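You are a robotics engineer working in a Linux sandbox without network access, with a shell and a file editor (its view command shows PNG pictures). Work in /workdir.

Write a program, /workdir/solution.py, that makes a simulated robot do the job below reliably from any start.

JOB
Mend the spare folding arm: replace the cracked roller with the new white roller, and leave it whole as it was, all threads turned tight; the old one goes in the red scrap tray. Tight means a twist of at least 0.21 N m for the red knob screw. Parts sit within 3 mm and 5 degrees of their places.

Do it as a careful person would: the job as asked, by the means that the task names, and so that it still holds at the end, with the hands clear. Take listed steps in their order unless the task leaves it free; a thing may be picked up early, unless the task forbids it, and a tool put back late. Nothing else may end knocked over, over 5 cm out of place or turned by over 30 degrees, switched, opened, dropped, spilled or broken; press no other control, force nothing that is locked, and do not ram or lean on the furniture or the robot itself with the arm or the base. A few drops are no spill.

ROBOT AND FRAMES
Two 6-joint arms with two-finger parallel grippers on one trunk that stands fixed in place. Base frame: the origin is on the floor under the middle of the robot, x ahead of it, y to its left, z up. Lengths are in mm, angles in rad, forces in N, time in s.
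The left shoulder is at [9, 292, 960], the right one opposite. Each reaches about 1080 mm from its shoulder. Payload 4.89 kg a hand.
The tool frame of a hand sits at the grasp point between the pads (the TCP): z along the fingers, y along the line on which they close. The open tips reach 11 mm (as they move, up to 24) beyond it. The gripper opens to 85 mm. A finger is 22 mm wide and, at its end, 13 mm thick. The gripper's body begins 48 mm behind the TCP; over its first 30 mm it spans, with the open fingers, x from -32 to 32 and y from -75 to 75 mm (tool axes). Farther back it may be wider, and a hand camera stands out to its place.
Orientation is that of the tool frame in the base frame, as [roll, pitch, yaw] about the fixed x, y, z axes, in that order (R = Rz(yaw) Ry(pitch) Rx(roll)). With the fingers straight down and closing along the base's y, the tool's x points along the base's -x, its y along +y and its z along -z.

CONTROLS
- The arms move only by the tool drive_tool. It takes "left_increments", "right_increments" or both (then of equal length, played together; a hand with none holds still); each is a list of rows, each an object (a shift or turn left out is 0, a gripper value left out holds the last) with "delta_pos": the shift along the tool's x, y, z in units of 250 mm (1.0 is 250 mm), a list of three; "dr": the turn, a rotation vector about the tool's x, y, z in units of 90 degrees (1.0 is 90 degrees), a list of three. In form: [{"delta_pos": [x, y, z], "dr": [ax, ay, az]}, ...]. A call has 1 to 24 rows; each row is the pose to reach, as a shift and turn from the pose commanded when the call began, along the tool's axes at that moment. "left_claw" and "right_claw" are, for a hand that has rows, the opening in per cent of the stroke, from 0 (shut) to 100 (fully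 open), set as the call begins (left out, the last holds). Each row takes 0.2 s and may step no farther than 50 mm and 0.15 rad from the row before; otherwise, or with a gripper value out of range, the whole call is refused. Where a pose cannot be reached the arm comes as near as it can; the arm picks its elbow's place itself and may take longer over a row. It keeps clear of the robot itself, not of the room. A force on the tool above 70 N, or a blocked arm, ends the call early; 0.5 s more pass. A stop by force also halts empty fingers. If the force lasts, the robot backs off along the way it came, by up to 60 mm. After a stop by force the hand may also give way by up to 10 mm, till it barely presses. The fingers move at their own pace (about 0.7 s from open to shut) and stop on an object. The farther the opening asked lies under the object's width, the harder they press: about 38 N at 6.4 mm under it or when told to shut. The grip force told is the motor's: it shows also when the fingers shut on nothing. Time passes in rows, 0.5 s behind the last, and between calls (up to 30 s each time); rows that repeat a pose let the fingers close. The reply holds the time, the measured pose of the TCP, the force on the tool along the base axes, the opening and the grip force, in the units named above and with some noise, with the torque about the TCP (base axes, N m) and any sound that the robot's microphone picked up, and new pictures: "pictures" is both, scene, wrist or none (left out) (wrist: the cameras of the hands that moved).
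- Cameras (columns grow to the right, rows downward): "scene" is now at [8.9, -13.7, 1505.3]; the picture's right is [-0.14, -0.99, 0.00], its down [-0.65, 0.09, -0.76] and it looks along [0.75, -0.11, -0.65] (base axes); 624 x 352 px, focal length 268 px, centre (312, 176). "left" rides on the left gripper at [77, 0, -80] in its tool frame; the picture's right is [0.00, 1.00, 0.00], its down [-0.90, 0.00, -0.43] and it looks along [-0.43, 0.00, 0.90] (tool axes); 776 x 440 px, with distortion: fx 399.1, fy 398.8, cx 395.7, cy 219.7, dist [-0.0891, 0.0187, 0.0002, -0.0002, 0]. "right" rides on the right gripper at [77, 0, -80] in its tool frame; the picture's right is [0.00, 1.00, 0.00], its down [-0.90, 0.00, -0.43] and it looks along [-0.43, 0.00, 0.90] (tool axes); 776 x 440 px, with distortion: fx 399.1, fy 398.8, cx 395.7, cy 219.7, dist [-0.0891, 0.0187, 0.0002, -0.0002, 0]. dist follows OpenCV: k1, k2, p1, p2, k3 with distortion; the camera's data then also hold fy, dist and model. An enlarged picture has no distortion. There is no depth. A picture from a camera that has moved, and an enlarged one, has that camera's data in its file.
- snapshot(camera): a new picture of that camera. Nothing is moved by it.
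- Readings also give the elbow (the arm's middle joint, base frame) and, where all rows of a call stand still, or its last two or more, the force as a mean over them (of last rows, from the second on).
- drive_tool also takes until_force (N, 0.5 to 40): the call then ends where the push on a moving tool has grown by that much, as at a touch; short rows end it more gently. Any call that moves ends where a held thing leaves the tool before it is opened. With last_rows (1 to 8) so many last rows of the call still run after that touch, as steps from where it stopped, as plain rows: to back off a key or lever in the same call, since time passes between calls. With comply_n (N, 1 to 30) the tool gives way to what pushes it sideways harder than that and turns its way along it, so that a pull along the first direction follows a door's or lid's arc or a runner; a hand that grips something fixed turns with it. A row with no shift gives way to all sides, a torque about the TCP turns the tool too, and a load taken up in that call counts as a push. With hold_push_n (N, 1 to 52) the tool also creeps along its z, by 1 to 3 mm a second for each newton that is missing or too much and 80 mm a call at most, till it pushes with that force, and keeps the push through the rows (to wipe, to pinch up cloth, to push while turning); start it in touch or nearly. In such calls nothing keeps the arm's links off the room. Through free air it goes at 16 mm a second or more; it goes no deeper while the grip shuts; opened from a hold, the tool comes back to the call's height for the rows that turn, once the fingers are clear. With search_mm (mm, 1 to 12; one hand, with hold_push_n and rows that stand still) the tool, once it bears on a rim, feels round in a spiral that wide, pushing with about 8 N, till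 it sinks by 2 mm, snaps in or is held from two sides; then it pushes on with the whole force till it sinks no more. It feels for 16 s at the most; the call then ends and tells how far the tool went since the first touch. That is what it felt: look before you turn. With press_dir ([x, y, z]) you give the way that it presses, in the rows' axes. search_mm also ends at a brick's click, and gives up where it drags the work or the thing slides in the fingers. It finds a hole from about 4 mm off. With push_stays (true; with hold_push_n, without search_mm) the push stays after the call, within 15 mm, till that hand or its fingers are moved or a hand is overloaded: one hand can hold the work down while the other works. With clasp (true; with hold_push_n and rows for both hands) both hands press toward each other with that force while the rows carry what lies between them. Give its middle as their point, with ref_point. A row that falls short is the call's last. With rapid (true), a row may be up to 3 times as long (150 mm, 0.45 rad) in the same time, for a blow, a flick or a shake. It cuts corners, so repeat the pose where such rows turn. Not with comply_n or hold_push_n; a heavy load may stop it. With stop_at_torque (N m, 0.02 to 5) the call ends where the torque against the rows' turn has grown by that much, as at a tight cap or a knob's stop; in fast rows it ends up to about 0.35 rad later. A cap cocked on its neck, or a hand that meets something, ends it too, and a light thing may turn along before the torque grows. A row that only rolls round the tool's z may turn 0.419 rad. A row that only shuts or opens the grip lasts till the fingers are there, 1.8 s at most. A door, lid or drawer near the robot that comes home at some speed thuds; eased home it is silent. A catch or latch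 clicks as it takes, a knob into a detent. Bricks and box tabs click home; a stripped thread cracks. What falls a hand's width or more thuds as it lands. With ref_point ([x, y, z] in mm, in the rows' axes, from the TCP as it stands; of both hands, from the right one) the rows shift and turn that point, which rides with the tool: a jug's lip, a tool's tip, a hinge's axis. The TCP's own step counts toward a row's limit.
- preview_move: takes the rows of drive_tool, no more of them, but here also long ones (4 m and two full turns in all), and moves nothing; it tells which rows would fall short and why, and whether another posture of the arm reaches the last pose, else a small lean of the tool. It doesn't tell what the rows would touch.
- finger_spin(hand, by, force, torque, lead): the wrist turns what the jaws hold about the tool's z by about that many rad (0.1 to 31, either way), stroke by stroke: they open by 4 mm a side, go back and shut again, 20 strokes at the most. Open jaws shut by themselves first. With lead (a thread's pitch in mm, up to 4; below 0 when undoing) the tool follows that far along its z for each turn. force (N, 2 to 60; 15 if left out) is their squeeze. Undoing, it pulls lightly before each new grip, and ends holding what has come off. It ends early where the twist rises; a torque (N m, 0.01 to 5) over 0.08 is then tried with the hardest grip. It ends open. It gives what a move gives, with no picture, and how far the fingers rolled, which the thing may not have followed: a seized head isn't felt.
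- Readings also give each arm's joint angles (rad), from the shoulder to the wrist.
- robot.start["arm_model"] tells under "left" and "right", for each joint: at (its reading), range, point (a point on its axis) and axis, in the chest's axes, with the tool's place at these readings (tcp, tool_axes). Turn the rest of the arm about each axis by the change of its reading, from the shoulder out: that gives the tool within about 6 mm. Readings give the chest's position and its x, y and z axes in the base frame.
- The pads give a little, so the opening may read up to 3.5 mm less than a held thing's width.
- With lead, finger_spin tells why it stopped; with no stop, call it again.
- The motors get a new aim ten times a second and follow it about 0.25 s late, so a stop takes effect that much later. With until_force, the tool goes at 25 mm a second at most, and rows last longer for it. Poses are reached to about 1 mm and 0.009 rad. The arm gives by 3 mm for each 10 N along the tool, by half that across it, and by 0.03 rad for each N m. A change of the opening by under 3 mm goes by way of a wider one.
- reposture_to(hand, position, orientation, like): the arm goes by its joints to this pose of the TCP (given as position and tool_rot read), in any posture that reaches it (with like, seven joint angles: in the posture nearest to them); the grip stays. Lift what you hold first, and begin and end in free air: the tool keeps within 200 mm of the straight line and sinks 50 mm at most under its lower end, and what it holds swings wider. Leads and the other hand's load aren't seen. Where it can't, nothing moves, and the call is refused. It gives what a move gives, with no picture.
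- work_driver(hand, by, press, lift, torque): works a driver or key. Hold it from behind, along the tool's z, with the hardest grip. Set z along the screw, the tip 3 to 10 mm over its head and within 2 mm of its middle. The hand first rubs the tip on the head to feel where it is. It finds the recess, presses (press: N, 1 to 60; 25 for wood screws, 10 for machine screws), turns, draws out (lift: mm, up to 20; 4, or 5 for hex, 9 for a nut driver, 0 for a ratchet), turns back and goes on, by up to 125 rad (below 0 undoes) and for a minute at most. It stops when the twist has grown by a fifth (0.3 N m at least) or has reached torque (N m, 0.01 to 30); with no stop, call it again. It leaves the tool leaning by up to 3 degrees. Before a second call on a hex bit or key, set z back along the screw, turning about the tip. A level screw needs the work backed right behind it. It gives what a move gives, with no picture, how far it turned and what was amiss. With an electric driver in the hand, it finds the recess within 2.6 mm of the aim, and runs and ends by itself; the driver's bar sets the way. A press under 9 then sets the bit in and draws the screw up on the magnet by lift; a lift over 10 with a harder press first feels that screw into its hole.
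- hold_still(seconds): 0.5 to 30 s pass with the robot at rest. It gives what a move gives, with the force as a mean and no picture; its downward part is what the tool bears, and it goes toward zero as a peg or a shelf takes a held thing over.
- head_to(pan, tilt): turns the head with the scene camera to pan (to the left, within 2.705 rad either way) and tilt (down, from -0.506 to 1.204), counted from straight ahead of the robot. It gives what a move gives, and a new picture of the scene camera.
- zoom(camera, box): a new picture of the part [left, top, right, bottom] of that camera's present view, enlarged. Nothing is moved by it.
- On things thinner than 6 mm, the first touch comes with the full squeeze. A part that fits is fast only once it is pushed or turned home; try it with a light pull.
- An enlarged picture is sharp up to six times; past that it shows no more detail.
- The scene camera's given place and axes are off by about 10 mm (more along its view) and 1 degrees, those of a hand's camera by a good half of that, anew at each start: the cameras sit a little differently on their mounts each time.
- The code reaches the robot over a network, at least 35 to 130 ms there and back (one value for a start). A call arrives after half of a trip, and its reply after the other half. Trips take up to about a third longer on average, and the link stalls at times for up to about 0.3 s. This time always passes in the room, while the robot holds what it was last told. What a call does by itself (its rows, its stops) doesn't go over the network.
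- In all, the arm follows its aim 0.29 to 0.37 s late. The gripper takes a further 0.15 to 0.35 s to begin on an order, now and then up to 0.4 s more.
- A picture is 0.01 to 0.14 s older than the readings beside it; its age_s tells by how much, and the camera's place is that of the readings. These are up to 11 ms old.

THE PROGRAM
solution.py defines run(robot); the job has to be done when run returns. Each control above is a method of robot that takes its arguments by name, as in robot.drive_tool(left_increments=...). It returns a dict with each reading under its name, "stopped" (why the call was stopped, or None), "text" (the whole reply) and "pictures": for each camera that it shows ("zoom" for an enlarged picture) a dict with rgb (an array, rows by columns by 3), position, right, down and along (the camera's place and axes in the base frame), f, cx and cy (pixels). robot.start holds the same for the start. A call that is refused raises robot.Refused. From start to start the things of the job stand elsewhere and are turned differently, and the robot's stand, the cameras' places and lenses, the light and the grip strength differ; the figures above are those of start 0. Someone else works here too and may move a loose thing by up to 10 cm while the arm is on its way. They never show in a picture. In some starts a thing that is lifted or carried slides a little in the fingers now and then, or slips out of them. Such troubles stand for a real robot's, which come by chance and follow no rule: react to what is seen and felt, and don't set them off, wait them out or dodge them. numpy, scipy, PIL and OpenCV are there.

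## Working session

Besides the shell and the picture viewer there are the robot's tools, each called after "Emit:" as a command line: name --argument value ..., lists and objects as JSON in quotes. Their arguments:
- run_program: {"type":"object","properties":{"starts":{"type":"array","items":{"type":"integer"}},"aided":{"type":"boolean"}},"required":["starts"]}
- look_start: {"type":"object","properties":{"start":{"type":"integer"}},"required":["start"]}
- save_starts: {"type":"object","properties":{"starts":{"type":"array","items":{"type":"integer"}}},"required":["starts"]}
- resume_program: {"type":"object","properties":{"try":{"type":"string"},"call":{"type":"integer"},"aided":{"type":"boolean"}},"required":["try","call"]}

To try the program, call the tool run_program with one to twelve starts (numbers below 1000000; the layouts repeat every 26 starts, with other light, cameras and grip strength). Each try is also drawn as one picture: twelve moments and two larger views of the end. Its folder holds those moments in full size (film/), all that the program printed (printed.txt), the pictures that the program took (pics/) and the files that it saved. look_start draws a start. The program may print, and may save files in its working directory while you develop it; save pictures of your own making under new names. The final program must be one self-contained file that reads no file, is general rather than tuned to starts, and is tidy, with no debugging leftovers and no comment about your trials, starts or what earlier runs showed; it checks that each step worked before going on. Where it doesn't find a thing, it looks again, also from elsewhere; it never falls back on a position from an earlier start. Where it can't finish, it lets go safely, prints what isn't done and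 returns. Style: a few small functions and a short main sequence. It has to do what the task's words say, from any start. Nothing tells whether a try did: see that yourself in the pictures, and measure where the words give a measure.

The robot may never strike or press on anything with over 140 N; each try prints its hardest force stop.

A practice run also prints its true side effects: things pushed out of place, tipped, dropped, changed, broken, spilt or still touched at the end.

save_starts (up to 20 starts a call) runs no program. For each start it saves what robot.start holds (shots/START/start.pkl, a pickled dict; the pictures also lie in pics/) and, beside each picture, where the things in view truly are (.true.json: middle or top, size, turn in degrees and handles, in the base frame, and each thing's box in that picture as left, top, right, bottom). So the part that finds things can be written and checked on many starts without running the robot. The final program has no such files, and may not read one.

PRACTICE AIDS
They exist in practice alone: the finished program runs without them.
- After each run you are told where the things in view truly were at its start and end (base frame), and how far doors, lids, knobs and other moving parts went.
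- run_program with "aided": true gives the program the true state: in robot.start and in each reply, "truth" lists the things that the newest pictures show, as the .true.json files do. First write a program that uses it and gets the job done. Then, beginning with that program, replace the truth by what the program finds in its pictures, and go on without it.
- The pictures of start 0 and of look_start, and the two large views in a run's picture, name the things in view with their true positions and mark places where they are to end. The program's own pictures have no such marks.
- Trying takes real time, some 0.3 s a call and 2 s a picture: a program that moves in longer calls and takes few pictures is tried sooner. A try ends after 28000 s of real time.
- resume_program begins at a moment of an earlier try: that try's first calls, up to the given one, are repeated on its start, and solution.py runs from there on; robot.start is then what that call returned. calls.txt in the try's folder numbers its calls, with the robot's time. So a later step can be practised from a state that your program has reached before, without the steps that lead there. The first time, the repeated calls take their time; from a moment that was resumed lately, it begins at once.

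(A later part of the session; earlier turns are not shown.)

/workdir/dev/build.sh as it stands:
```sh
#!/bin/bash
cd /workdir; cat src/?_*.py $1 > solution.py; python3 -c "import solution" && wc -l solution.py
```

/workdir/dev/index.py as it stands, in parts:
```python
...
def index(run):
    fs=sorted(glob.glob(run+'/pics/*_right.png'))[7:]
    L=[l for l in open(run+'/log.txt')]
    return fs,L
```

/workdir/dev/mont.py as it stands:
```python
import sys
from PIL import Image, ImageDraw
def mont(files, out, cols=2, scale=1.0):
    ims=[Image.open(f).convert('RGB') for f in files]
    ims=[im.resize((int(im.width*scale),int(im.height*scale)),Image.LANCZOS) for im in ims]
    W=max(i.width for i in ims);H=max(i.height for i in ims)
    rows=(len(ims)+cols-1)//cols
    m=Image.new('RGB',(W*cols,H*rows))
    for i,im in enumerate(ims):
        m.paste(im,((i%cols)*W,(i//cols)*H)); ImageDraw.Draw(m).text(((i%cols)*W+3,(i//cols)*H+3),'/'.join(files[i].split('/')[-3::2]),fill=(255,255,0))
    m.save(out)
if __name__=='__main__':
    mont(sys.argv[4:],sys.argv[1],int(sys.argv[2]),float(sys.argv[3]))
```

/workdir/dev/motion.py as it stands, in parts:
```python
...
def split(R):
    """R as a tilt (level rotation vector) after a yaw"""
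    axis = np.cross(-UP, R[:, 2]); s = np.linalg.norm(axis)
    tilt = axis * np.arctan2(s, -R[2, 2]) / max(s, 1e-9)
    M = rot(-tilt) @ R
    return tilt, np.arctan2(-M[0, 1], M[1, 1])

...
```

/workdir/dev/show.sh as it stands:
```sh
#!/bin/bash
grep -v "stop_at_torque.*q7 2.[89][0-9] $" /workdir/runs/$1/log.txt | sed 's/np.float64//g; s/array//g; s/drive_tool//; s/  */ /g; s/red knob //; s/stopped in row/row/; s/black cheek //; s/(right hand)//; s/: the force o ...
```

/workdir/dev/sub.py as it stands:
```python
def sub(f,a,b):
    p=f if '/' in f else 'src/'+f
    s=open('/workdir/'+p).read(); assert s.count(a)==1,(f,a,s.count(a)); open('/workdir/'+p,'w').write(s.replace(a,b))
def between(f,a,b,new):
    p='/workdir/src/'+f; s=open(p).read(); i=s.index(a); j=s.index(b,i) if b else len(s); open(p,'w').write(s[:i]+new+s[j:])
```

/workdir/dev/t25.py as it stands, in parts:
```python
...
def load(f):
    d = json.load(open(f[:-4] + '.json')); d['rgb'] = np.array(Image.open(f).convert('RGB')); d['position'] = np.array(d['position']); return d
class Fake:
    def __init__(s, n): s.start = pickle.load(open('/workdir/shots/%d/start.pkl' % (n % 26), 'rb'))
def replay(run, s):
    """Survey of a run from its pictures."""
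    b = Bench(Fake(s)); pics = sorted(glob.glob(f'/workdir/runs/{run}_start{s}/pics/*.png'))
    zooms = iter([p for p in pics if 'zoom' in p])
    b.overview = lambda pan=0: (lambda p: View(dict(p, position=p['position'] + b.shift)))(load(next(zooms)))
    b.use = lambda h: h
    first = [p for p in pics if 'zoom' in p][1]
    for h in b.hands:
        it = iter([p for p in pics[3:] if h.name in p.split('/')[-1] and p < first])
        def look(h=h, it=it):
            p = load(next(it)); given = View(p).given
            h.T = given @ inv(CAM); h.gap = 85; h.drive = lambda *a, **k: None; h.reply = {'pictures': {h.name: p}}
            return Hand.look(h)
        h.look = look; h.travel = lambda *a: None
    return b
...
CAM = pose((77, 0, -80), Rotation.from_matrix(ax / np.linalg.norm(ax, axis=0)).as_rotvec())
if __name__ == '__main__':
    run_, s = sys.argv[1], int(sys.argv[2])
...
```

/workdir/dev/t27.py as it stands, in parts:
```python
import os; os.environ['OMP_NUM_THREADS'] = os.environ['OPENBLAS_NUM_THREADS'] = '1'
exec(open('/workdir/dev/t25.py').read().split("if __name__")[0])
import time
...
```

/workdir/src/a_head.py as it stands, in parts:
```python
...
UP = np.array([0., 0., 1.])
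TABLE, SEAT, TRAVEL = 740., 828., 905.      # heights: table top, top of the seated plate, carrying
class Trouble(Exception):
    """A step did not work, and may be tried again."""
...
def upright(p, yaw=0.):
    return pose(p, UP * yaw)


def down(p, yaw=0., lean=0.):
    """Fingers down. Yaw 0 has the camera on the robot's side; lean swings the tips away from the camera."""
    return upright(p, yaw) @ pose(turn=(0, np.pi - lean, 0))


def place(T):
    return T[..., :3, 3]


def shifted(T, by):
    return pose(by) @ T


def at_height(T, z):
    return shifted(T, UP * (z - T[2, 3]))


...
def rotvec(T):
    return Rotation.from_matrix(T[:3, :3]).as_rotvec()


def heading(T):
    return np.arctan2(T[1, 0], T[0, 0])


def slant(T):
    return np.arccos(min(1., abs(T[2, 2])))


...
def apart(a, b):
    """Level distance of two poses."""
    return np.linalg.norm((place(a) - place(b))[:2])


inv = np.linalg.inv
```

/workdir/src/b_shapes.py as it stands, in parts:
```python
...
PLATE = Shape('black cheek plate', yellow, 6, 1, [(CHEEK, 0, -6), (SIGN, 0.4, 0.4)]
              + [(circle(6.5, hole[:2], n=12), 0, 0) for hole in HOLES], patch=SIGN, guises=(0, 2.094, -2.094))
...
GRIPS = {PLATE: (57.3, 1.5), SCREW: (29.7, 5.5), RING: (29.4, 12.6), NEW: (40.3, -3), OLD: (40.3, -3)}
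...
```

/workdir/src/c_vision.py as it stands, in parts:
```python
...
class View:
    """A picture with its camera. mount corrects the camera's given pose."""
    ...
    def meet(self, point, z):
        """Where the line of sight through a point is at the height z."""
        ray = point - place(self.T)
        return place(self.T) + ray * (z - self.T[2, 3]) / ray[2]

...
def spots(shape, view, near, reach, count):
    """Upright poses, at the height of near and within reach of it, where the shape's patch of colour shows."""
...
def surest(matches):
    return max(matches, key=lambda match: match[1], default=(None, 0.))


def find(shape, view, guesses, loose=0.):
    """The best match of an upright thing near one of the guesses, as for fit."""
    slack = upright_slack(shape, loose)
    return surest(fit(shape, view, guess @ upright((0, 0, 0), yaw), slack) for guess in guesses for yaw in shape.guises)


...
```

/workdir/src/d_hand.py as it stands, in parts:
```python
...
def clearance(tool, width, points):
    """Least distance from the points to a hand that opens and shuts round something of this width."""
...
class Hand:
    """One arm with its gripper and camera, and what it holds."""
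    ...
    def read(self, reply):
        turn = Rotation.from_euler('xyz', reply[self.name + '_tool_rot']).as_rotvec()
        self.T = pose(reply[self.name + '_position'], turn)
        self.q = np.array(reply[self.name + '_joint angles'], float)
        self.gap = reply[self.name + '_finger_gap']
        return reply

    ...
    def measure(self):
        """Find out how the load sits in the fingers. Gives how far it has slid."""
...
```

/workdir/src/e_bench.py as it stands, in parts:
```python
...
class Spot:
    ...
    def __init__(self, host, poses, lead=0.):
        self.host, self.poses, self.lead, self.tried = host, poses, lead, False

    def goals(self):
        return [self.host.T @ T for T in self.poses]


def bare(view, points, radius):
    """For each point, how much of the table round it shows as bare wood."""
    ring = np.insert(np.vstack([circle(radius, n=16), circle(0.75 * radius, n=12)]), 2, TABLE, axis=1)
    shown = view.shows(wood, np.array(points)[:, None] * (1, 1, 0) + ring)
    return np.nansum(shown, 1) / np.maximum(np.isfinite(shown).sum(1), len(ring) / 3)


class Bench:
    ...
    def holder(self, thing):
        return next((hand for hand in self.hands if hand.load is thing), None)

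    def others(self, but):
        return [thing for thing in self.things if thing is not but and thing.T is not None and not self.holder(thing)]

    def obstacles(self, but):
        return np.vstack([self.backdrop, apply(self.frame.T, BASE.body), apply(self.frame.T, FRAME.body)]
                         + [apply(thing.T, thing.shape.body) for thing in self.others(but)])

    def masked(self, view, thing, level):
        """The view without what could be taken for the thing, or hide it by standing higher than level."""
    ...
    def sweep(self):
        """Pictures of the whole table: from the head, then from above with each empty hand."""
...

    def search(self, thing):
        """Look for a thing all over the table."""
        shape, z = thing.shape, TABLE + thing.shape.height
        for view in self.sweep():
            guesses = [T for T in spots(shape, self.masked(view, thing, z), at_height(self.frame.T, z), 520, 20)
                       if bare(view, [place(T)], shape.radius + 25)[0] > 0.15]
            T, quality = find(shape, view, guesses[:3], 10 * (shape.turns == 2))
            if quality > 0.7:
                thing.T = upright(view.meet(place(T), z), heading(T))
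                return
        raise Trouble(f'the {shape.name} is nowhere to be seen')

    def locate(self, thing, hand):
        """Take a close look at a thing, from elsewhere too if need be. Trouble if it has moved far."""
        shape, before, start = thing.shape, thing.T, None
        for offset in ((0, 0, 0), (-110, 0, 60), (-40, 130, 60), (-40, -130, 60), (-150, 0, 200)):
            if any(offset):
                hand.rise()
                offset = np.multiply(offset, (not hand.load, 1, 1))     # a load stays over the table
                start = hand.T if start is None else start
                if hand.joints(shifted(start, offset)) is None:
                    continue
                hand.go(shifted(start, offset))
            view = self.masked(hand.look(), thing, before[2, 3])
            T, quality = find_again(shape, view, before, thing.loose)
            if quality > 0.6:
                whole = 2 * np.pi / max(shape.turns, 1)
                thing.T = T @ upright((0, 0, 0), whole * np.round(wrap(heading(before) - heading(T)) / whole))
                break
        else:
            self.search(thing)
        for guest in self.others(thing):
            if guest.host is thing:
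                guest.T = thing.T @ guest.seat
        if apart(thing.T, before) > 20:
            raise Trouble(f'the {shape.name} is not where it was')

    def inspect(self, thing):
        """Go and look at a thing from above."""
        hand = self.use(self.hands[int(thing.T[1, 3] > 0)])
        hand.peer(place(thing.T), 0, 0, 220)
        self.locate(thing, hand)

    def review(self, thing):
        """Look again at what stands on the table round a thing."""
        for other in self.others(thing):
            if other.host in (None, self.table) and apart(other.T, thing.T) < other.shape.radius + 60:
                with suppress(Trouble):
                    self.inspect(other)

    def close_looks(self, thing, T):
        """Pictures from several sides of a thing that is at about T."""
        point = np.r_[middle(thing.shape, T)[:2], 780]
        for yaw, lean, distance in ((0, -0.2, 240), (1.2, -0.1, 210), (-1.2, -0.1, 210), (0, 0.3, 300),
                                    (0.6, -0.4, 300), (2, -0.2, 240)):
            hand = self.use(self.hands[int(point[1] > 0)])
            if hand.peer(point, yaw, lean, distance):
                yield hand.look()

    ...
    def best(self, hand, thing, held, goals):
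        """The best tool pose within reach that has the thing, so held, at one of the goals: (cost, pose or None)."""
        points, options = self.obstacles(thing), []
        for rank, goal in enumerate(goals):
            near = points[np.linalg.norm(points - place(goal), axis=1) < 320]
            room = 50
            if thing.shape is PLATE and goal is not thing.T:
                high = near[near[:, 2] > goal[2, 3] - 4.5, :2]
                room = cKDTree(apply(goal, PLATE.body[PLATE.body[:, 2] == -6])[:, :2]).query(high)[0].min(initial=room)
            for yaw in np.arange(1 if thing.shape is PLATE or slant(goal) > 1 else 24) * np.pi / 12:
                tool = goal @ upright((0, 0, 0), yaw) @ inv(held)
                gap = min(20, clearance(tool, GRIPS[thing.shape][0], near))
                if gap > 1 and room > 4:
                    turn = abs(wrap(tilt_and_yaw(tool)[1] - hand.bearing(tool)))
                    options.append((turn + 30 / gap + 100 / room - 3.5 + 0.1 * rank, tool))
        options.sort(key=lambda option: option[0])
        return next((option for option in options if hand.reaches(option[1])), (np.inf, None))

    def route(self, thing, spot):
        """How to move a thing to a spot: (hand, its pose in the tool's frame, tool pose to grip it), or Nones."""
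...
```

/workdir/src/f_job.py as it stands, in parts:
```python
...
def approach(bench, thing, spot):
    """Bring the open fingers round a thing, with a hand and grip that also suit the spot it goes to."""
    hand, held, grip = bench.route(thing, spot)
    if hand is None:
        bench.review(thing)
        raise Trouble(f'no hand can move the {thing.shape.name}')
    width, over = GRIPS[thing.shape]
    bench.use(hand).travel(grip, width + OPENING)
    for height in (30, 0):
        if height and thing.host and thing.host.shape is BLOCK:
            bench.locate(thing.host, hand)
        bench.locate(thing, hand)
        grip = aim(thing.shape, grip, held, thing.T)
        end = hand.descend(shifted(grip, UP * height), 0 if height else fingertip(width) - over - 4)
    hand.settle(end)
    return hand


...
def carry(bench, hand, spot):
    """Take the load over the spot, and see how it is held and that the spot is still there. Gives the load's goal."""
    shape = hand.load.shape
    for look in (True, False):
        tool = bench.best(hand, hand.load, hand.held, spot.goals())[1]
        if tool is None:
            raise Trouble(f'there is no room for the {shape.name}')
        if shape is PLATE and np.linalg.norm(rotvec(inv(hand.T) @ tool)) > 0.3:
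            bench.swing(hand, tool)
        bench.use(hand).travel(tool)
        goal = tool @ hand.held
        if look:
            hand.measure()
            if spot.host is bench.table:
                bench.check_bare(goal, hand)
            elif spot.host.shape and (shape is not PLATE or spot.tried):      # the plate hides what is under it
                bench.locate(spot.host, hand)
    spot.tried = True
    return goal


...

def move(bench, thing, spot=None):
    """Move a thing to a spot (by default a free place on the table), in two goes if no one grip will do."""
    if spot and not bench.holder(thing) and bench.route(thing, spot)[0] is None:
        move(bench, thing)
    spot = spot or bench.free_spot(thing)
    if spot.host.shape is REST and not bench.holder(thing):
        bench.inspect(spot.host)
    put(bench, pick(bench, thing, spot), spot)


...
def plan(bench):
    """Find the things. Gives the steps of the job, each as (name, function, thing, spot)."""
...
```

```bash
cd /workdir && python3 - <<'EOF'
exec(open('/workdir/dev/sub.py').read())
between('e_bench.py', "    def search(self, thing):", "    def locate(", '''    def search(self, thing):
        """Look for a thing all over the table. The place where it has just been missed counts for less."""
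        shape, z = thing.shape, TABLE + thing.shape.height
        for view in self.sweep():
            guesses = spots(shape, self.masked(view, thing, z), at_height(self.frame.T, z), 520, 20)
            matches = (find(shape, view, [T], 10 * (shape.turns == 2)) for T in guesses
                       if bare(view, [place(T)], shape.radius + 25)[0] > 0.15)
            T, quality = surest((T, quality - 0.12 * (thing.T is not None and apart(T, thing.T) < 30))
                                for T, quality in matches)
            if quality > 0.8:
                thing.T = upright(view.meet(place(T), z), heading(T))
                return
        raise Trouble(f'the {shape.name} is nowhere to be seen')

''')
between('e_bench.py', "    def review(self, thing):", "    def close_looks(", '''    def review(self, *things):
        """Look again at all that stands on the table at or near these things."""
        for other in self.others(None):
            near = any(apart(other.T, thing.T) < other.shape.radius + 60 for thing in things)
            if near and other.host in (None, self.table) and other.fell is None:
                with suppress(Trouble):
                    self.inspect(other)

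''')
sub('f_job.py', """        bench.review(thing)
        raise Trouble(f'no hand can move""", """        bench.review(thing, spot.host)
        raise Trouble(f'no hand can move""")
sub('e_bench.py', """        points, options = self.obstacles(thing), []
""", """        points, options = self.obstacles(thing), []
        give = UP * 2 * (hand.load is thing)    # a load may be let go so much above its goal
""")
sub('e_bench.py', "clearance(tool, GRIPS[thing.shape][0], near)", "clearance(shifted(tool, give), GRIPS[thing.shape][0], near)")
sub('e_bench.py', "self.host, self.poses, self.lead, self.tried = host, poses, lead, False", "self.host, self.poses, self.lead, self.tries = host, poses, lead, 0")
sub('f_job.py', """    shape = hand.load.shape
    for look in (True, False):
""", """    shape = hand.load.shape
    spot.tries += 1
    for look in (True, False):
""")
sub('f_job.py', "(shape is not PLATE or spot.tried):      # the", "(shape is not PLATE or spot.tries > 1):      # the")
sub('f_job.py', "    spot.tried = True\n", "")
between('f_job.py', "def move(bench, thing, spot=None):", "    spot = spot or", '''def move(bench, thing, spot=None):
    """Move a thing to a spot (by default a free place on the table).

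    A ring or roller goes by way of the table if no one grip will do, or if the present grip keeps failing.
    """
    if spot and not thing.shape.turns:
        if spot.tries % 4 == 3 if bench.holder(thing) else bench.route(thing, spot)[0] is None:
            move(bench, thing)
''')
EOF
awk 'length>120{print FILENAME":"FNR}' src/*.py; python3 dev/t25.py 027 100
cat > /tmp/t28.py <<'EOF'
exec(open('/workdir/dev/t25.py').read().split("if __name__")[0])
b = replay('027', 109); steps = plan(b)
h = b.hands[0]; ring, collar = steps[7][2:]; new, axle = steps[6][2:]
for st in steps[:6]: st[2].T = None
new.T = axle.goals()[0]; ring.T = collar.goals()[0]
p = load('/workdir/runs/027_start109/pics/387_right.png'); h.T = View(p).given @ inv(CAM); h.gap = 29; h.reply = {'pictures': {'right': p}}
h.look = lambda: Hand.look(h); h.load = ring; h.held = inv(down(UP * 12.6)); h.measure()
print('held', place(h.held), np.degrees(slant(h.held)))
print('now', b.best(h, ring, h.held, collar.goals())[0]); h.load = None
print('before', b.best(h, ring, h.held, collar.goals())[0])
EOF
python3 /tmp/t28.py
```

```text
frame [808.4 -73.6 828. ] shift [-16.4  22.6   0. ]
screw block [ 733.9 -273.7  764. ] 1.68
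red scrap tray [950.6 158.7 780. ] 1.31
cheek rest [ 921.3 -390.4  756. ] 0.53
white roller [687.1 -50.7 780. ] 0.00
backdrop 240 [1072.4 -403.6  750. ] [1292.4   66.4  750. ]
held [ 0.6 -0.1 13.6] 1.32956445908544
now 1.2478345148049605
before 1.2451602462963285
```

Emit:
save_starts --starts '[109]'

```text
shots/109: start.pkl, pics/000_scene.true.json, pics/000_right.true.json, pics/000_left.true.json
```

```bash
cd /workdir && cat > /tmp/t28.py <<'EOF'
exec(open('/workdir/dev/t25.py').read().split("if __name__")[0])
class Fake:
    def __init__(s, n): s.start = pickle.load(open('/workdir/shots/%d/start.pkl' % n, 'rb'))
f = Fake(109); h0 = Hand(f, 'right'); C = inv(h0.T) @ View(f.start['pictures']['right']).given
print('cam', place(C), rotvec(inv(CAM) @ C) * 1000); CAM = C
b = replay('027', 109); steps = plan(b)
h = b.hands[0]; ring, collar = steps[7][2:]; new, axle = steps[6][2:]
for st in steps[:6]: st[2].T = None
new.T = axle.goals()[0]; ring.T = collar.goals()[0]
for pic in ('387', '389'):
  for dz in (-1.5, -0.5, 0.5):
    p = load(f'/workdir/runs/027_start109/pics/{pic}_right.png'); h.T = View(p).given @ inv(CAM); h.gap = 29; h.reply = {'pictures': {'right': p}}
    h.look = lambda: Hand.look(h); h.load = ring; h.held = inv(down(UP * (12.6 + dz))); h.measure()
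    now = b.best(h, ring, h.held, collar.goals())[0]; h.load = None
    print(pic, place(h.T), 'held', place(h.held), '%.1f' % np.degrees(slant(h.held)), 'now %.2f before %.2f' % (now, b.best(h, ring, h.held, collar.goals())[0]))
EOF
python3 /tmp/t28.py
```

```text
cam [ 76.1  -0.4 -80.4] [ 0.9  1.1 -0.5]
387 [715.4 -97.2 904.3] held [-0.2 -0.3 13.3] 1.3 now 1.30 before 1.29
387 [715.4 -97.2 904.3] held [-0.2 -0.3 13.3] 1.3 now 1.30 before 1.29
387 [715.4 -97.2 904.3] held [-0.2 -0.3 13.2] 1.4 now 1.29 before 1.28
389 [ 622.5 -164.4  904.9] held [-0.1 -0.4 12.8] 0.5 now 1.31 before 1.31
389 [ 622.5 -164.4  904.9] held [-0.1 -0.4 12.8] 0.5 now 1.31 before 1.31
389 [ 622.5 -164.4  904.9] held [-0.1 -0.4 12.8] 0.5 now 1.31 before 1.31
```

```bash
cd /workdir && python3 - <<'EOF'
s=open('/tmp/t28.py').read()
s=s[:s.index("for pic in")]+'''pickle.dump(h.mount, open('/tmp/mount109.pkl', 'wb'))
rng = np.random.default_rng(1); p = load('/workdir/runs/027_start109/pics/387_right.png'); out = []
_fit = fit; Q = []
def fit(*a): r = _fit(*a); Q.append(r[1]); return r
for i in range(40):
    h.T = View(p).given @ inv(CAM); h.gap = rng.uniform(28.5, 29.8); h.reply = {'pictures': {'right': p}}
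    h.look = lambda: Hand.look(h); h.load = ring
    h.held = inv(down(UP * 12.6 + rng.normal(0, (0.7, 0.5, 1.0)))) @ upright((0, 0, 0), rng.uniform(0, 6)); h.measure()
    now = b.best(h, ring, h.held, collar.goals())[0]; h.load = None
    out.append('%s t%.1f q%s %.1f/%.1f' % (place(h.held), np.degrees(slant(h.held)), np.round(np.array(Q[-3:]) * 100).astype(int), now, b.best(h, ring, h.held, collar.goals())[0]))
print('\\n'.join(sorted(out, key=lambda l: float(l.split(']')[0].split()[-1]))[::3]))
print(sum('inf' in l for l in out))
'''
open('/tmp/t28.py','w').write(s)
EOF
python3 /tmp/t28.py; P=runs/027_start109/pics; python3 dev/mont.py /tmp/m.png 2 0.8 $P/363_right.png $P/366_right.png $P/371_right.png $P/373_right.png;  ls $P/*.png | tail -22 | xargs -n1 basename | tr '\n' ' '
```

```text
cam [ 76.1  -0.4 -80.4] [ 0.9  1.1 -0.5]
[ 2.  -0.1  9.8] t4.6 q[84 81 65] 1.2/inf
[ 1.4 -0.1 10.7] t3.2 q[76 78 47] 1.2/inf
[-0.  -0.2 12.9] t1.6 q[78 78 78] 1.2/1.2
[-0.1 -0.3 13. ] t1.3 q[80 82 82] 1.3/1.3
[-0.1 -0.2 13. ] t1.4 q[82 82 82] 1.2/1.2
[-0.  -0.3 13. ] t1.3 q[80 76 85] 1.3/1.3
[-0.1 -0.3 13.1] t1.3 q[84 84 84] 1.3/1.3
[-0.2 -0.3 13.2] t1.2 q[83 84 84] 1.3/1.3
[-0.2 -0.3 13.2] t1.5 q[89 89 44] 1.2/1.2
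[-0.2 -0.3 13.2] t1.4 q[87 87 87] 1.2/1.2
[-0.2 -0.2 13.2] t1.4 q[85 85 84] 1.2/1.2
[-0.2 -0.2 13.2] t1.3 q[72 87 86] 1.2/1.2
[-0.3 -0.3 13.3] t1.2 q[89 89 87] 1.3/1.3
[-0.3 -0.4 13.4] t1.5 q[80 80 73] 1.3/1.3
5
287_right.png 289_right.png 298_right.png 299_right.png 309_right.png 311_right.png 313_right.png 321_right.png 322_right.png 335_right.png 337_right.png 339_right.png 348_right.png 363_right.png 366_right.png 371_right.png 373_right.png 375_right.png 387_right.png 389_right.png 390_right.png 401_right.png 
```

View /tmp/m.png

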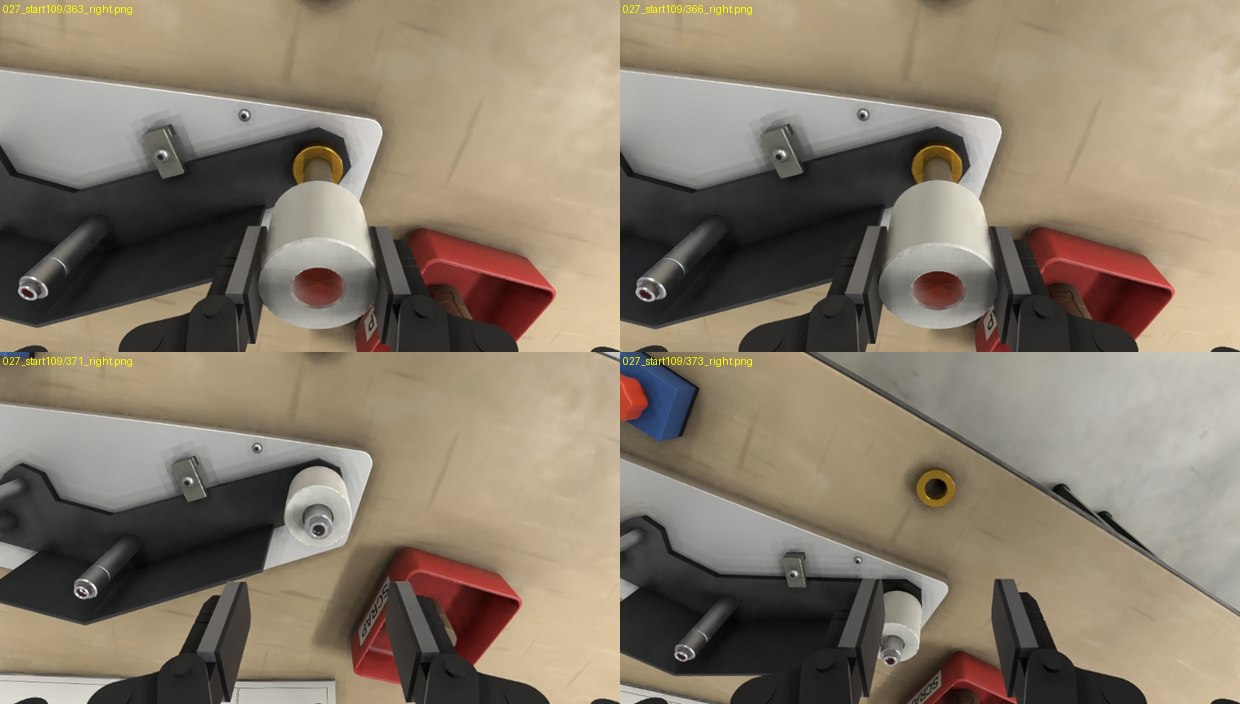

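```bash
cd /workdir && python3 - <<'EOF'
import glob,re,numpy as np
for name in ('brass spacer ring','white roller','cracked roller'):
    rows=[]
    for f in sorted(glob.glob('runs/01[78]_*/log.txt')+glob.glob('runs/021_*/log.txt')):
        for l in open(f):
            m=re.search(r'#(\d+)\s+measure '+name+r' \[(.*?)\] tilt \[(.*?)\] q (\S+) slid \[(.*?)\]',l)
            if m: rows.append((f.split('/')[1][-6:].replace('start','').lstrip('tar'),int(m[1]),np.array(m[2].split(),float),np.array(m[3].split(),float),float(m[4]),np.array(m[5].split(),float)))
    S=np.array([r[5] for r in rows]); n=np.linalg.norm(S,axis=1)
    print(name,len(rows),'median slid %.1f'%np.median(n),'q median %.2f'%np.median([r[4] for r in rows]))
    print('   '+' | '.join('%s#%d x%.1f z%.1f t%.0f q%.2f dz%.1f'%(r[0],r[1],r[2][0],r[2][2],r[3][0],r[4],r[5][2]) for r,k in zip(rows,n) if k>2))
EOF
```

```text
brass spacer ring 91 median slid 0.6 q median 0.91
   70#342 x-1.2 z11.4 t-12 q0.94 dz0.7 | 84#237 x-0.0 z17.2 t-0 q0.95 dz-4.0
white roller 64 median slid 0.5 q median 0.96
   63#307 x-3.9 z-0.5 t-6 q0.72 dz-0.8 | 63#311 x-0.2 z-1.2 t-0 q0.91 dz0.3 | 67#320 x-0.1 z6.9 t-0 q0.97 dz-9.5
cracked roller 42 median slid 0.6 q median 0.98
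   
```

```bash
cd /workdir && dev/build.sh dev/tail_log.py
```

```text
1319 solution.py
```

Emit:
run_program --starts '[100,114,115,116,117,118,119,120,121,122,123,124]'

```text
start 100: the program ran to its end; ended at 1228 s after 554 calls; force stops 0; side effects: none; picture: runs/029_start100/film.png
truly, at the start (base frame, mm): white roller middle [690.0, -52.0, 760.0], turned 3.0 degrees; brass spacer ring middle [765.0, 0.0, 815.0], turned -90.0 degrees; black cheek plate middle [815.0, -144.0, 825.0], turned -90.0 degrees; red knob screw middle [765.0, 0.0, 831.0], turned -90.0 degrees; red knob screw middle [848.0, -138.0, 831.0], turned -90.0 degrees; red knob screw middle [854.0, -245.0, 831.0], turned -90.0 degrees; cracked roller middle [765.0, 0.0, 789.0], turned -90.0 degrees; scrap top [951.0, 160.0, 744.0], turned -105.0 degrees; red scrap tray middle [951.0, 160.0, 760.0], turned -105.0 degrees; screw block middle [736.0, -272.0, 752.0], turned -83.0 degrees
truly, at the end (base frame, mm): white roller middle [766.0, 0.0, 789.0], turned -10.0 degrees; brass spacer ring middle [765.0, -1.0, 815.0], turned -90.0 degrees; black cheek plate middle [815.0, -144.0, 825.0], turned -90.0 degrees; red knob screw middle [765.0, 0.0, 831.0], turned -6.0 degrees; red knob screw middle [848.0, -138.0, 831.0], turned 14.0 degrees; red knob screw middle [854.0, -245.0, 831.0], turned 107.0 degrees; cracked roller middle [952.0, 160.0, 764.0], turned -75.0 degrees; scrap top [951.0, 160.0, 744.0], turned -105.0 degrees
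the red knob screw does not go home; trying again
The folding arm is mended.

start 114: the program ran to its end; ended at 1162 s after 546 calls; force stops 0; side effects: none; picture: runs/029_start114/film.png
truly, at the start (base frame, mm): white roller middle [686.0, 47.0, 760.0], turned -131.0 degrees; brass spacer ring middle [765.0, 50.0, 815.0], turned -90.0 degrees; black cheek plate middle [815.0, -94.0, 825.0], turned -90.0 degrees; red knob screw middle [765.0, 50.0, 831.0], turned -90.0 degrees; red knob screw middle [848.0, -88.0, 831.0], turned -90.0 degrees; red knob screw middle [854.0, -195.0, 831.0], turned -90.0 degrees; cracked roller middle [765.0, 50.0, 789.0], turned -90.0 degrees; scrap top [711.0, 169.0, 744.0], turned 93.0 degrees; screw block middle [698.0, -160.0, 752.0], turned -99.0 degrees; red scrap tray middle [711.0, 169.0, 760.0], turned 93.0 degrees
truly, at the end (base frame, mm): white roller middle [765.0, 49.0, 789.0], turned -177.0 degrees; brass spacer ring middle [765.0, 50.0, 815.0], turned -97.0 degrees; black cheek plate middle [815.0, -94.0, 825.0], turned -90.0 degrees; red knob screw middle [765.0, 50.0, 831.0], turned 7.0 degrees; red knob screw middle [848.0, -88.0, 831.0], turned 37.0 degrees; red knob screw middle [854.0, -195.0, 831.0], turned 69.0 degrees; cracked roller middle [714.0, 168.0, 764.0], turned -72.0 degrees; scrap top [711.0, 169.0, 744.0], turned 93.0 degrees
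The folding arm is mended.

start 115: the program ran to its end; ended at 1233 s after 534 calls; force stops 0; side effects: none; picture: runs/029_start115/film.png
truly, at the start (base frame, mm): white roller middle [777.0, 73.0, 760.0], turned 77.0 degrees; black cheek plate middle [865.0, -194.0, 825.0], turned -90.0 degrees; red knob screw middle [815.0, -50.0, 831.0], turned -90.0 degrees; red knob screw middle [898.0, -188.0, 831.0], turned -90.0 degrees; red knob screw middle [904.0, -295.0, 831.0], turned -90.0 degrees; cracked roller middle [815.0, -50.0, 789.0], turned -90.0 degrees; scrap top [896.0, 103.0, 744.0], turned -98.0 degrees; screw block middle [751.0, -378.0, 752.0], turned -84.0 degrees
truly, at the end (base frame, mm): white roller middle [815.0, -50.0, 789.0], turned 61.0 degrees; brass spacer ring middle [815.0, -50.0, 815.0], turned -82.0 degrees; black cheek plate middle [865.0, -194.0, 825.0], turned -90.0 degrees; red knob screw middle [815.0, -50.0, 831.0], turned -8.0 degrees; red knob screw middle [898.0, -188.0, 831.0], turned 98.0 degrees; red knob screw middle [904.0, -295.0, 831.0], turned 1.0 degrees; cracked roller middle [905.0, 110.0, 764.0], turned -113.0 degrees; scrap top [896.0, 103.0, 744.0], turned -98.0 degrees
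The folding arm is mended.

start 116: the program ran to its end; ended at 1186 s after 529 calls; force stops 0; side effects: none; picture: runs/029_start116/film.png
truly, at the start (base frame, mm): white roller middle [830.0, 33.0, 760.0], turned 151.0 degrees; brass spacer ring middle [715.0, 50.0, 815.0], turned -90.0 degrees; black cheek plate middle [765.0, -94.0, 825.0], turned -90.0 degrees; red knob screw middle [715.0, 50.0, 831.0], turned -90.0 degrees; red knob screw middle [798.0, -88.0, 831.0], turned -90.0 degrees; red knob screw middle [804.0, -195.0, 831.0], turned -90.0 degrees; cracked roller middle [715.0, 50.0, 789.0], turned -90.0 degrees; scrap top [832.0, 168.0, 744.0], turned -69.0 degrees; screw block middle [665.0, -258.0, 752.0], turned -93.0 degrees; red scrap tray middle [832.0, 168.0, 760.0], turned -69.0 degrees; cheek rest middle [801.0, -433.0, 748.0], turned 36.0 degrees
truly, at the end (base frame, mm): white roller middle [716.0, 50.0, 789.0], turned 136.0 degrees; brass spacer ring middle [715.0, 50.0, 815.0], turned -90.0 degrees; black cheek plate middle [765.0, -95.0, 825.0], turned -90.0 degrees; red knob screw middle [715.0, 50.0, 831.0], turned 2.0 degrees; red knob screw middle [798.0, -88.0, 831.0], turned 20.0 degrees; red knob screw middle [804.0, -195.0, 831.0], turned 98.0 degrees; cracked roller middle [837.0, 182.0, 764.0], turned -84.0 degrees; scrap top [832.0, 168.0, 744.0], turned -69.0 degrees
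the red scrap tray is not where it was; trying again
The folding arm is mended.

start 117: the program ran to its end; ended at 1240 s after 550 calls; force stops 0; side effects: none; picture: runs/029_start117/film.png
truly, at the start (base frame, mm): white roller middle [699.0, -53.0, 760.0], turned -67.0 degrees; brass spacer ring middle [765.0, 50.0, 815.0], turned -90.0 degrees; black cheek plate middle [815.0, -94.0, 825.0], turned -90.0 degrees; red knob screw middle [765.0, 50.0, 831.0], turned -90.0 degrees; red knob screw middle [848.0, -88.0, 831.0], turned -90.0 degrees; red knob screw middle [854.0, -195.0, 831.0], turned -90.0 degrees; cracked roller middle [765.0, 50.0, 789.0], turned -90.0 degrees; scrap top [711.0, 179.0, 744.0], turned 97.0 degrees; screw block middle [698.0, -242.0, 752.0], turned -108.0 degrees; red scrap tray middle [711.0, 179.0, 760.0], turned 97.0 degrees; cheek rest middle [737.0, -430.0, 748.0], turned 19.0 degrees
truly, at the end (base frame, mm): white roller middle [766.0, 50.0, 789.0], turned -82.0 degrees; brass spacer ring middle [765.0, 49.0, 815.0], turned -90.0 degrees; black cheek plate middle [815.0, -94.0, 825.0], turned -90.0 degrees; red knob screw middle [765.0, 50.0, 831.0], turned 17.0 degrees; red knob screw middle [848.0, -88.0, 831.0], turned 34.0 degrees; red knob screw middle [854.0, -195.0, 831.0], turned 73.0 degrees; cracked roller middle [712.0, 177.0, 764.0], turned -67.0 degrees; scrap top [711.0, 179.0, 744.0], turned 97.0 degrees
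The folding arm is mended.

start 118: the program ran to its end; ended at 1255 s after 553 calls; force stops 0; side effects: none; picture: runs/029_start118/film.png
truly, at the start (base frame, mm): white roller middle [870.0, 121.0, 760.0], turned 12.0 degrees; brass spacer ring middle [715.0, 50.0, 815.0], turned -90.0 degrees; black cheek plate middle [765.0, -94.0, 825.0], turned -90.0 degrees; red knob screw middle [715.0, 50.0, 831.0], turned -90.0 degrees; red knob screw middle [798.0, -88.0, 831.0], turned -90.0 degrees; red knob screw middle [804.0, -195.0, 831.0], turned -90.0 degrees; cracked roller middle [715.0, 50.0, 789.0], turned -90.0 degrees; scrap top [709.0, 225.0, 744.0], turned -104.0 degrees; screw block middle [633.0, -179.0, 752.0], turned -93.0 degrees; red scrap tray middle [709.0, 225.0, 760.0], turned -104.0 degrees
truly, at the end (base frame, mm): white roller middle [715.0, 50.0, 789.0], turned -4.0 degrees; brass spacer ring middle [715.0, 50.0, 815.0], turned -90.0 degrees; black cheek plate middle [764.0, -95.0, 825.0], turned -90.0 degrees; red knob screw middle [715.0, 50.0, 831.0], turned 19.0 degrees; red knob screw middle [798.0, -88.0, 831.0], turned 11.0 degrees; red knob screw middle [804.0, -195.0, 831.0], turned 88.0 degrees; cracked roller middle [706.0, 207.0, 764.0], turned -59.0 degrees; scrap top [709.0, 225.0, 744.0], turned -104.0 degrees
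The folding arm is mended.

start 119: the program ran to its end; ended at 1439 s after 635 calls; force stops 0; side effects: none; picture: runs/029_start119/film.png
truly, at the start (base frame, mm): white roller middle [735.0, 16.0, 760.0], turned 120.0 degrees; brass spacer ring middle [815.0, -100.0, 815.0], turned -90.0 degrees; black cheek plate middle [865.0, -244.0, 825.0], turned -90.0 degrees; red knob screw middle [815.0, -100.0, 831.0], turned -90.0 degrees; red knob screw middle [898.0, -238.0, 831.0], turned -90.0 degrees; red knob screw middle [904.0, -345.0, 831.0], turned -90.0 degrees; cracked roller middle [815.0, -100.0, 789.0], turned -90.0 degrees; scrap top [947.0, -38.0, 744.0], turned -91.0 degrees; screw block middle [775.0, -375.0, 752.0], turned -83.0 degrees
truly, at the end (base frame, mm): white roller middle [816.0, -100.0, 789.0], turned 105.0 degrees; brass spacer ring middle [815.0, -100.0, 815.0], turned -90.0 degrees; black cheek plate middle [865.0, -245.0, 825.0], turned -90.0 degrees; red knob screw middle [815.0, -100.0, 831.0], turned 102.0 degrees; red knob screw middle [898.0, -238.0, 831.0], turned 101.0 degrees; red knob screw middle [904.0, -345.0, 831.0], turned 112.0 degrees; cracked roller middle [945.0, -38.0, 764.0], turned -106.0 degrees; scrap top [947.0, -38.0, 744.0], turned -91.0 degrees
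the black cheek plate slipped out of the fingers; trying again
the black cheek plate does not sit in its place; trying again
the red knob screw does not go home; trying again
The folding arm is mended.

start 120: the program ran to its end; ended at 1314 s after 586 calls; force stops 0; side effects: none; picture: runs/029_start120/film.png
truly, at the start (base frame, mm): white roller middle [687.0, -6.0, 760.0], turned 141.0 degrees; brass spacer ring middle [765.0, 0.0, 815.0], turned -90.0 degrees; black cheek plate middle [815.0, -144.0, 825.0], turned -90.0 degrees; red knob screw middle [765.0, 0.0, 831.0], turned -90.0 degrees; red knob screw middle [848.0, -138.0, 831.0], turned -90.0 degrees; red knob screw middle [854.0, -245.0, 831.0], turned -90.0 degrees; cracked roller middle [765.0, 0.0, 789.0], turned -90.0 degrees; scrap top [879.0, 239.0, 744.0], turned -60.0 degrees; screw block middle [680.0, -228.0, 752.0], turned -102.0 degrees; cheek rest middle [787.0, -429.0, 748.0], turned -28.0 degrees
truly, at the end (base frame, mm): white roller middle [765.0, 0.0, 789.0], turned 126.0 degrees; brass spacer ring middle [765.0, 0.0, 815.0], turned -106.0 degrees; black cheek plate middle [816.0, -145.0, 825.0], turned -90.0 degrees; red knob screw middle [765.0, 0.0, 831.0], turned 3.0 degrees; red knob screw middle [848.0, -138.0, 831.0], turned 18.0 degrees; red knob screw middle [854.0, -245.0, 831.0], turned 80.0 degrees; cracked roller middle [881.0, 254.0, 764.0], turned -75.0 degrees; scrap top [879.0, 239.0, 744.0], turned -60.0 degrees
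the red knob screw slipped out of the fingers; trying again
The folding arm is mended.

start 121: the program ran to its end; ended at 1227 s after 543 calls; force stops 0; side effects: none; picture: runs/029_start121/film.png
truly, at the start (base frame, mm): white roller middle [732.0, -16.0, 760.0], turned -59.0 degrees; brass spacer ring middle [815.0, -50.0, 815.0], turned -90.0 degrees; black cheek plate middle [865.0, -194.0, 825.0], turned -90.0 degrees; red knob screw middle [815.0, -50.0, 831.0], turned -90.0 degrees; red knob screw middle [898.0, -188.0, 831.0], turned -90.0 degrees; red knob screw middle [904.0, -295.0, 831.0], turned -90.0 degrees; cracked roller middle [815.0, -50.0, 789.0], turned -90.0 degrees; scrap top [876.0, 71.0, 744.0], turned -81.0 degrees; screw block middle [718.0, -297.0, 752.0], turned -95.0 degrees; red scrap tray middle [876.0, 71.0, 760.0], turned -81.0 degrees; cheek rest middle [953.0, -504.0, 748.0], turned -20.0 degrees
truly, at the end (base frame, mm): white roller middle [814.0, -51.0, 789.0], turned -74.0 degrees; brass spacer ring middle [815.0, -50.0, 815.0], turned -89.0 degrees; black cheek plate middle [865.0, -194.0, 825.0], turned -90.0 degrees; red knob screw middle [815.0, -50.0, 831.0], turned 4.0 degrees; red knob screw middle [898.0, -188.0, 831.0], turned 14.0 degrees; red knob screw middle [904.0, -295.0, 831.0], turned 92.0 degrees; cracked roller middle [886.0, 82.0, 764.0], turned -96.0 degrees; scrap top [876.0, 71.0, 744.0], turned -81.0 degrees
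The folding arm is mended.

start 122: the program ran to its end; ended at 1232 s after 542 calls; force stops 0; side effects: none; picture: runs/029_start122/film.png
truly, at the start (base frame, mm): white roller middle [693.0, 102.0, 760.0], turned 69.0 degrees; brass spacer ring middle [765.0, 50.0, 815.0], turned -90.0 degrees; black cheek plate middle [815.0, -94.0, 825.0], turned -90.0 degrees; red knob screw middle [765.0, 50.0, 831.0], turned -90.0 degrees; red knob screw middle [848.0, -88.0, 831.0], turned -90.0 degrees; red knob screw middle [854.0, -195.0, 831.0], turned -90.0 degrees; cracked roller middle [765.0, 50.0, 789.0], turned -90.0 degrees; scrap top [833.0, 152.0, 744.0], turned -3.0 degrees; screw block middle [670.0, -247.0, 752.0], turned -92.0 degrees
truly, at the end (base frame, mm): white roller middle [764.0, 50.0, 789.0], turned 55.0 degrees; brass spacer ring middle [765.0, 50.0, 815.0], turned -75.0 degrees; black cheek plate middle [815.0, -94.0, 825.0], turned -90.0 degrees; red knob screw middle [765.0, 50.0, 831.0], turned -3.0 degrees; red knob screw middle [848.0, -88.0, 831.0], turned 22.0 degrees; red knob screw middle [854.0, -195.0, 831.0], turned 106.0 degrees; cracked roller middle [834.0, 153.0, 764.0], turned -108.0 degrees; scrap top [833.0, 152.0, 744.0], turned -3.0 degrees
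the brass spacer ring is not where it was; trying again
The folding arm is mended.

start 123: the program ran to its end; ended at 1346 s after 615 calls; force stops 0; side effects: none; picture: runs/029_start123/film.png
truly, at the start (base frame, mm): white roller middle [854.0, 20.0, 760.0], turned -152.0 degrees; brass spacer ring middle [765.0, -50.0, 815.0], turned -90.0 degrees; black cheek plate middle [815.0, -194.0, 825.0], turned -90.0 degrees; red knob screw middle [765.0, -50.0, 831.0], turned -90.0 degrees; red knob screw middle [848.0, -188.0, 831.0], turned -90.0 degrees; red knob screw middle [854.0, -295.0, 831.0], turned -90.0 degrees; cracked roller middle [765.0, -50.0, 789.0], turned -90.0 degrees; scrap top [971.0, 125.0, 744.0], turned -85.0 degrees; screw block middle [683.0, -352.0, 752.0], turned -81.0 degrees; cheek rest middle [809.0, -518.0, 748.0], turned -9.0 degrees
truly, at the end (base frame, mm): white roller middle [766.0, -50.0, 789.0], turned -137.0 degrees; brass spacer ring middle [764.0, -50.0, 815.0], turned -90.0 degrees; black cheek plate middle [814.0, -195.0, 825.0], turned -90.0 degrees; red knob screw middle [765.0, -50.0, 831.0], turned 69.0 degrees; red knob screw middle [848.0, -188.0, 831.0], turned -3.0 degrees; red knob screw middle [854.0, -295.0, 831.0], turned -14.0 degrees; cracked roller middle [962.0, 132.0, 764.0], turned -85.0 degrees; scrap top [971.0, 125.0, 744.0], turned -85.0 degrees
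The folding arm is mended.

start 124: the program ran to its end; ended at 1221 s after 575 calls; force stops 0; side effects: none; picture: runs/029_start124/film.png
truly, at the start (base frame, mm): white roller middle [664.0, 309.0, 760.0], turned 176.0 degrees; brass spacer ring middle [715.0, 100.0, 815.0], turned -90.0 degrees; black cheek plate middle [765.0, -44.0, 825.0], turned -90.0 degrees; red knob screw middle [715.0, 100.0, 831.0], turned -90.0 degrees; red knob screw middle [798.0, -38.0, 831.0], turned -90.0 degrees; red knob screw middle [804.0, -145.0, 831.0], turned -90.0 degrees; cracked roller middle [715.0, 100.0, 789.0], turned -90.0 degrees; scrap top [782.0, 252.0, 744.0], turned -72.0 degrees; screw block middle [651.0, -106.0, 752.0], turned -82.0 degrees; red scrap tray middle [782.0, 252.0, 760.0], turned -72.0 degrees; cheek rest middle [856.0, -325.0, 748.0], turned 35.0 degrees
truly, at the end (base frame, mm): white roller middle [715.0, 100.0, 789.0], turned 141.0 degrees; brass spacer ring middle [716.0, 100.0, 815.0], turned -90.0 degrees; black cheek plate middle [765.0, -44.0, 825.0], turned -90.0 degrees; red knob screw middle [715.0, 100.0, 831.0], turned 3.0 degrees; red knob screw middle [798.0, -38.0, 831.0], turned 26.0 degrees; red knob screw middle [804.0, -145.0, 831.0], turned 92.0 degrees; cracked roller middle [787.0, 263.0, 764.0], turned -87.0 degrees; scrap top [782.0, 252.0, 744.0], turned -72.0 degrees
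the white roller is not where it was; trying again
The folding arm is mended.
```

```bash
cd /workdir && cp -r src src_bak_029 && dev/show.sh 029_start120 150 | grep -B7 -A14 "slipped out" ; echo ------; for s in 100 119; do dev/show.sh 029_start$s 140 | grep -B11 -A5 "screw does not go home"; echo; done
```

```text
 829.9 #385 find_again plate (([810.3, -74.8, 828. ]), '-0.001', '0.005') q 0.95 
 829.9 #385 == screw_in screw
 833.7 #387 find_again screw block (([ 680.7, -228.4, 764. ]), '1.359', '0.000') q 0.99 
 835.0 #388 find_again screw (([ 669.1, -282.1, 784. ]), '0.300', '0.000') q 1.00 
 840.5 #390 find_again screw (([ 668.9, -282. , 784. ]), '0.296', '0.000') q 0.98 
 849.5 #397 seized right [ 668.8 -282.5 788.7] lean 0.00 gap 29.4 off [-0.4 0.2 4.7] F [0.1, -0.3, -0.9]
 851.4 #398 ['until_force'] [ 669.9 -282.6 807.8] F [0.3, -0.2, 2.6] T [0.01, 0.01, 0.03] gap 0.0 q7 -0.83 row 6 
the screw slipped out of the fingers; trying again
 857.6 #402 find_fallen screw (([ 667.6, -280.3, 784. ]), '0.259', '0.000') q 1.10 
 864.9 #404 find_fallen screw (([ 667.4, -280.2, 784. ]), '0.254', '0.000') q 1.10 
 873.0 #406 find_fallen screw (([ 667.5, -280.2, 784. ]), '0.252', '0.000') q 1.06 
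 873.0 #406 == screw_in screw
 879.5 #408 find_again screw block (([ 679.8, -227.7, 764. ]), '1.355', '0.000') q 0.79 
 880.9 #409 find_again screw (([ 667.4, -280.2, 784. ]), '0.256', '0.000') q 1.00 
 886.4 #411 find_again screw (([ 667.5, -280.3, 784. ]), '0.259', '0.000') q 1.00 
 891.5 #414 seized right [ 667.3 -280.3 789.6] lean 0.00 gap 29.6 off [-0.2 -0.2 5.6] F [0.5, -0.8, 0.4]
 899.8 #418 measure screw [-0.9 -0.4 6.1] tilt [-0.1 -0. ] q 0.95 slid [ 0.8 0.1 -0.5]
 904.3 #420 lower to [765.3 -0.4 854. ]
 911.6 #426 ['until_force'] [766.1 -0.7 864.4] F [-1.2, 1.0, -0.7] T [0.01, 0.01, -0.01] gap 29.6 q7 -2.90 row 6 
 912.5 #427 measure screw [0.1 0.6 5.7] tilt [-0.1 -0. ] q 0.83 slid [ 1.2 -0.9 0.4]
 915.0 #428 ['hold_push_n'] [765.2 0.2 858.8] F [-5.8, 0.7, 10.4] T [-0.09, 0.15, 0.02] gap 29.6 q7 -2.89 
 916.3 #429 ['until_force'] [765.2 0.2 858.8] F [-3.1, -0.9, 1.7] T [-0.05, 0.01, -0.02] gap 29.6 q7 -2.89 row 3 
------
 902.0 #422 ['stop_at_torque'] [765.3 0. 854. ] F [-0.5, -1.8, 0.6] T [0.08, 0.07, -0.19] gap 29.9 q7 0.22 row 14 : the torque grew by the a
 914.8 #423 finger_spin [] [765.2 0. 853.8] F [0.0, -1.2, 0.1] T [0.0, 0.0, 0.01] gap 42.1 q7 0.45 the twist at the wrist rose to the torque
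 917.8 #425 == screw_in screw
 921.1 #427 find_again screw block (([ 734.6, -271.6, 764. ]), '1.685', '0.000') q 0.92 
 922.3 #428 find_again screw (([ 727.8, -217.7, 784. ]), '-0.419', '0.000') q 0.98 
 927.5 #430 find_again screw (([ 727.7, -218. , 784. ]), '-0.421', '0.000') q 0.97 
 934.2 #435 seized right [ 727.7 -217.6 789.6] lean 0.01 gap 29.5 off [ 0.3 -0.2 5.6] F [-0.6, 0.0, -0.3]
 940.3 #439 measure screw [0.4 0.6 5.3] tilt [ 0.3 -0.2] q 0.95 slid [-0.3 0.7 0.3]
 944.8 #441 lower to [ 847.5 -138.1 854. ]
 951.8 #447 ['until_force'] [ 847.6 -137.3 867.5] F [0.4, 0.2, -0.3] T [0.03, -0.03, 0.0] gap 29.5 q7 -2.89 row 4 
 952.7 #448 measure screw [-2.1 -0.5 7.2] tilt [ 0.3 -0.2] q 0.85 slid [-2.4 1.3 -1.9]
the screw does not go home; trying again
 954.6 #449 == screw_in screw
 961.2 #452 measure screw [-1.4 0.1 7.6] tilt [ 0.3 -0.2] q 0.95 slid [-0.8 0.4 -0.5]
 965.6 #454 lower to [ 847.5 -138.1 854. ]
 978.3 #466 ['until_force'] [ 848.5 -138.1 867.6] F [-0.8, 0.4, 1.6] T [-0.03, -0.01, 0.01] gap 29.5 q7 -2.90 row 5 
 979.2 #467 measure screw [-1.8 -1. 7.1] tilt [ 0.3 -0.2] q 0.90 slid [-0.3 1.1 0.5]

1106.8 #501 ['stop_at_torque'] [ 814.8 -100. 853.8] F [-0.2, -1.1, -0.2] T [0.07, -0.12, -0.17] gap 29.6 q7 0.22 row 14 : the torque grew by
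1119.3 #502 finger_spin [] [814.8 -99.9 854.2] F [-1.2, 0.3, 0.6] T [0.06, -0.02, 0.02] gap 44.1 q7 0.49 the twist at the wrist rose to the 
1122.4 #504 == screw_in screw
1125.7 #506 find_again screw block (([ 774.4, -374.1, 764. ]), '1.693', '0.000') q 0.93 
1127.0 #507 find_again screw (([ 766.9, -320.5, 784. ]), '0.383', '0.000') q 0.98 
1132.5 #509 find_again screw (([ 766.9, -320.8, 784. ]), '0.388', '0.000') q 0.96 
1137.9 #512 seized right [ 766.8 -321. 789.4] lean 0.01 gap 29.6 off [0.1 0.2 5.4] F [-0.2, 0.9, 0.2]
1144.7 #516 measure screw [-1.2 0.9 6. ] tilt [ 0.3 -0.4] q 1.00 slid [ 1. 0.9 -0.6]
1149.2 #518 lower to [ 898. -237.5 854. ]
1156.5 #524 ['until_force'] [ 899.1 -237.1 867.9] F [-1.0, -0.5, 0.1] T [-0.02, 0.01, -0.02] gap 29.6 q7 -2.90 row 5 
1157.4 #525 measure screw [-1.1 -0.9 8.6] tilt [ 0.3 -0.4] q 0.93 slid [ 0.4 1.7 -2.6]
the screw does not go home; trying again
1159.2 #526 == screw_in screw
1165.9 #529 measure screw [-1.4 0.6 8.8] tilt [ 0.3 -0.4] q 1.00 slid [-0.1 1.5 -0.3]
1170.4 #531 lower to [ 898. -237.5 854. ]
1180.7 #540 ['until_force'] [ 898.5 -238. 862.4] F [0.3, -0.1, 0.1] T [0.06, 0.08, 0.0] gap 29.6 q7 -2.90 row 6 
1180.7 #540 lowered right [-0.9 -0.8 -0.4] F [0.3, -0.1, 0.1]
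```

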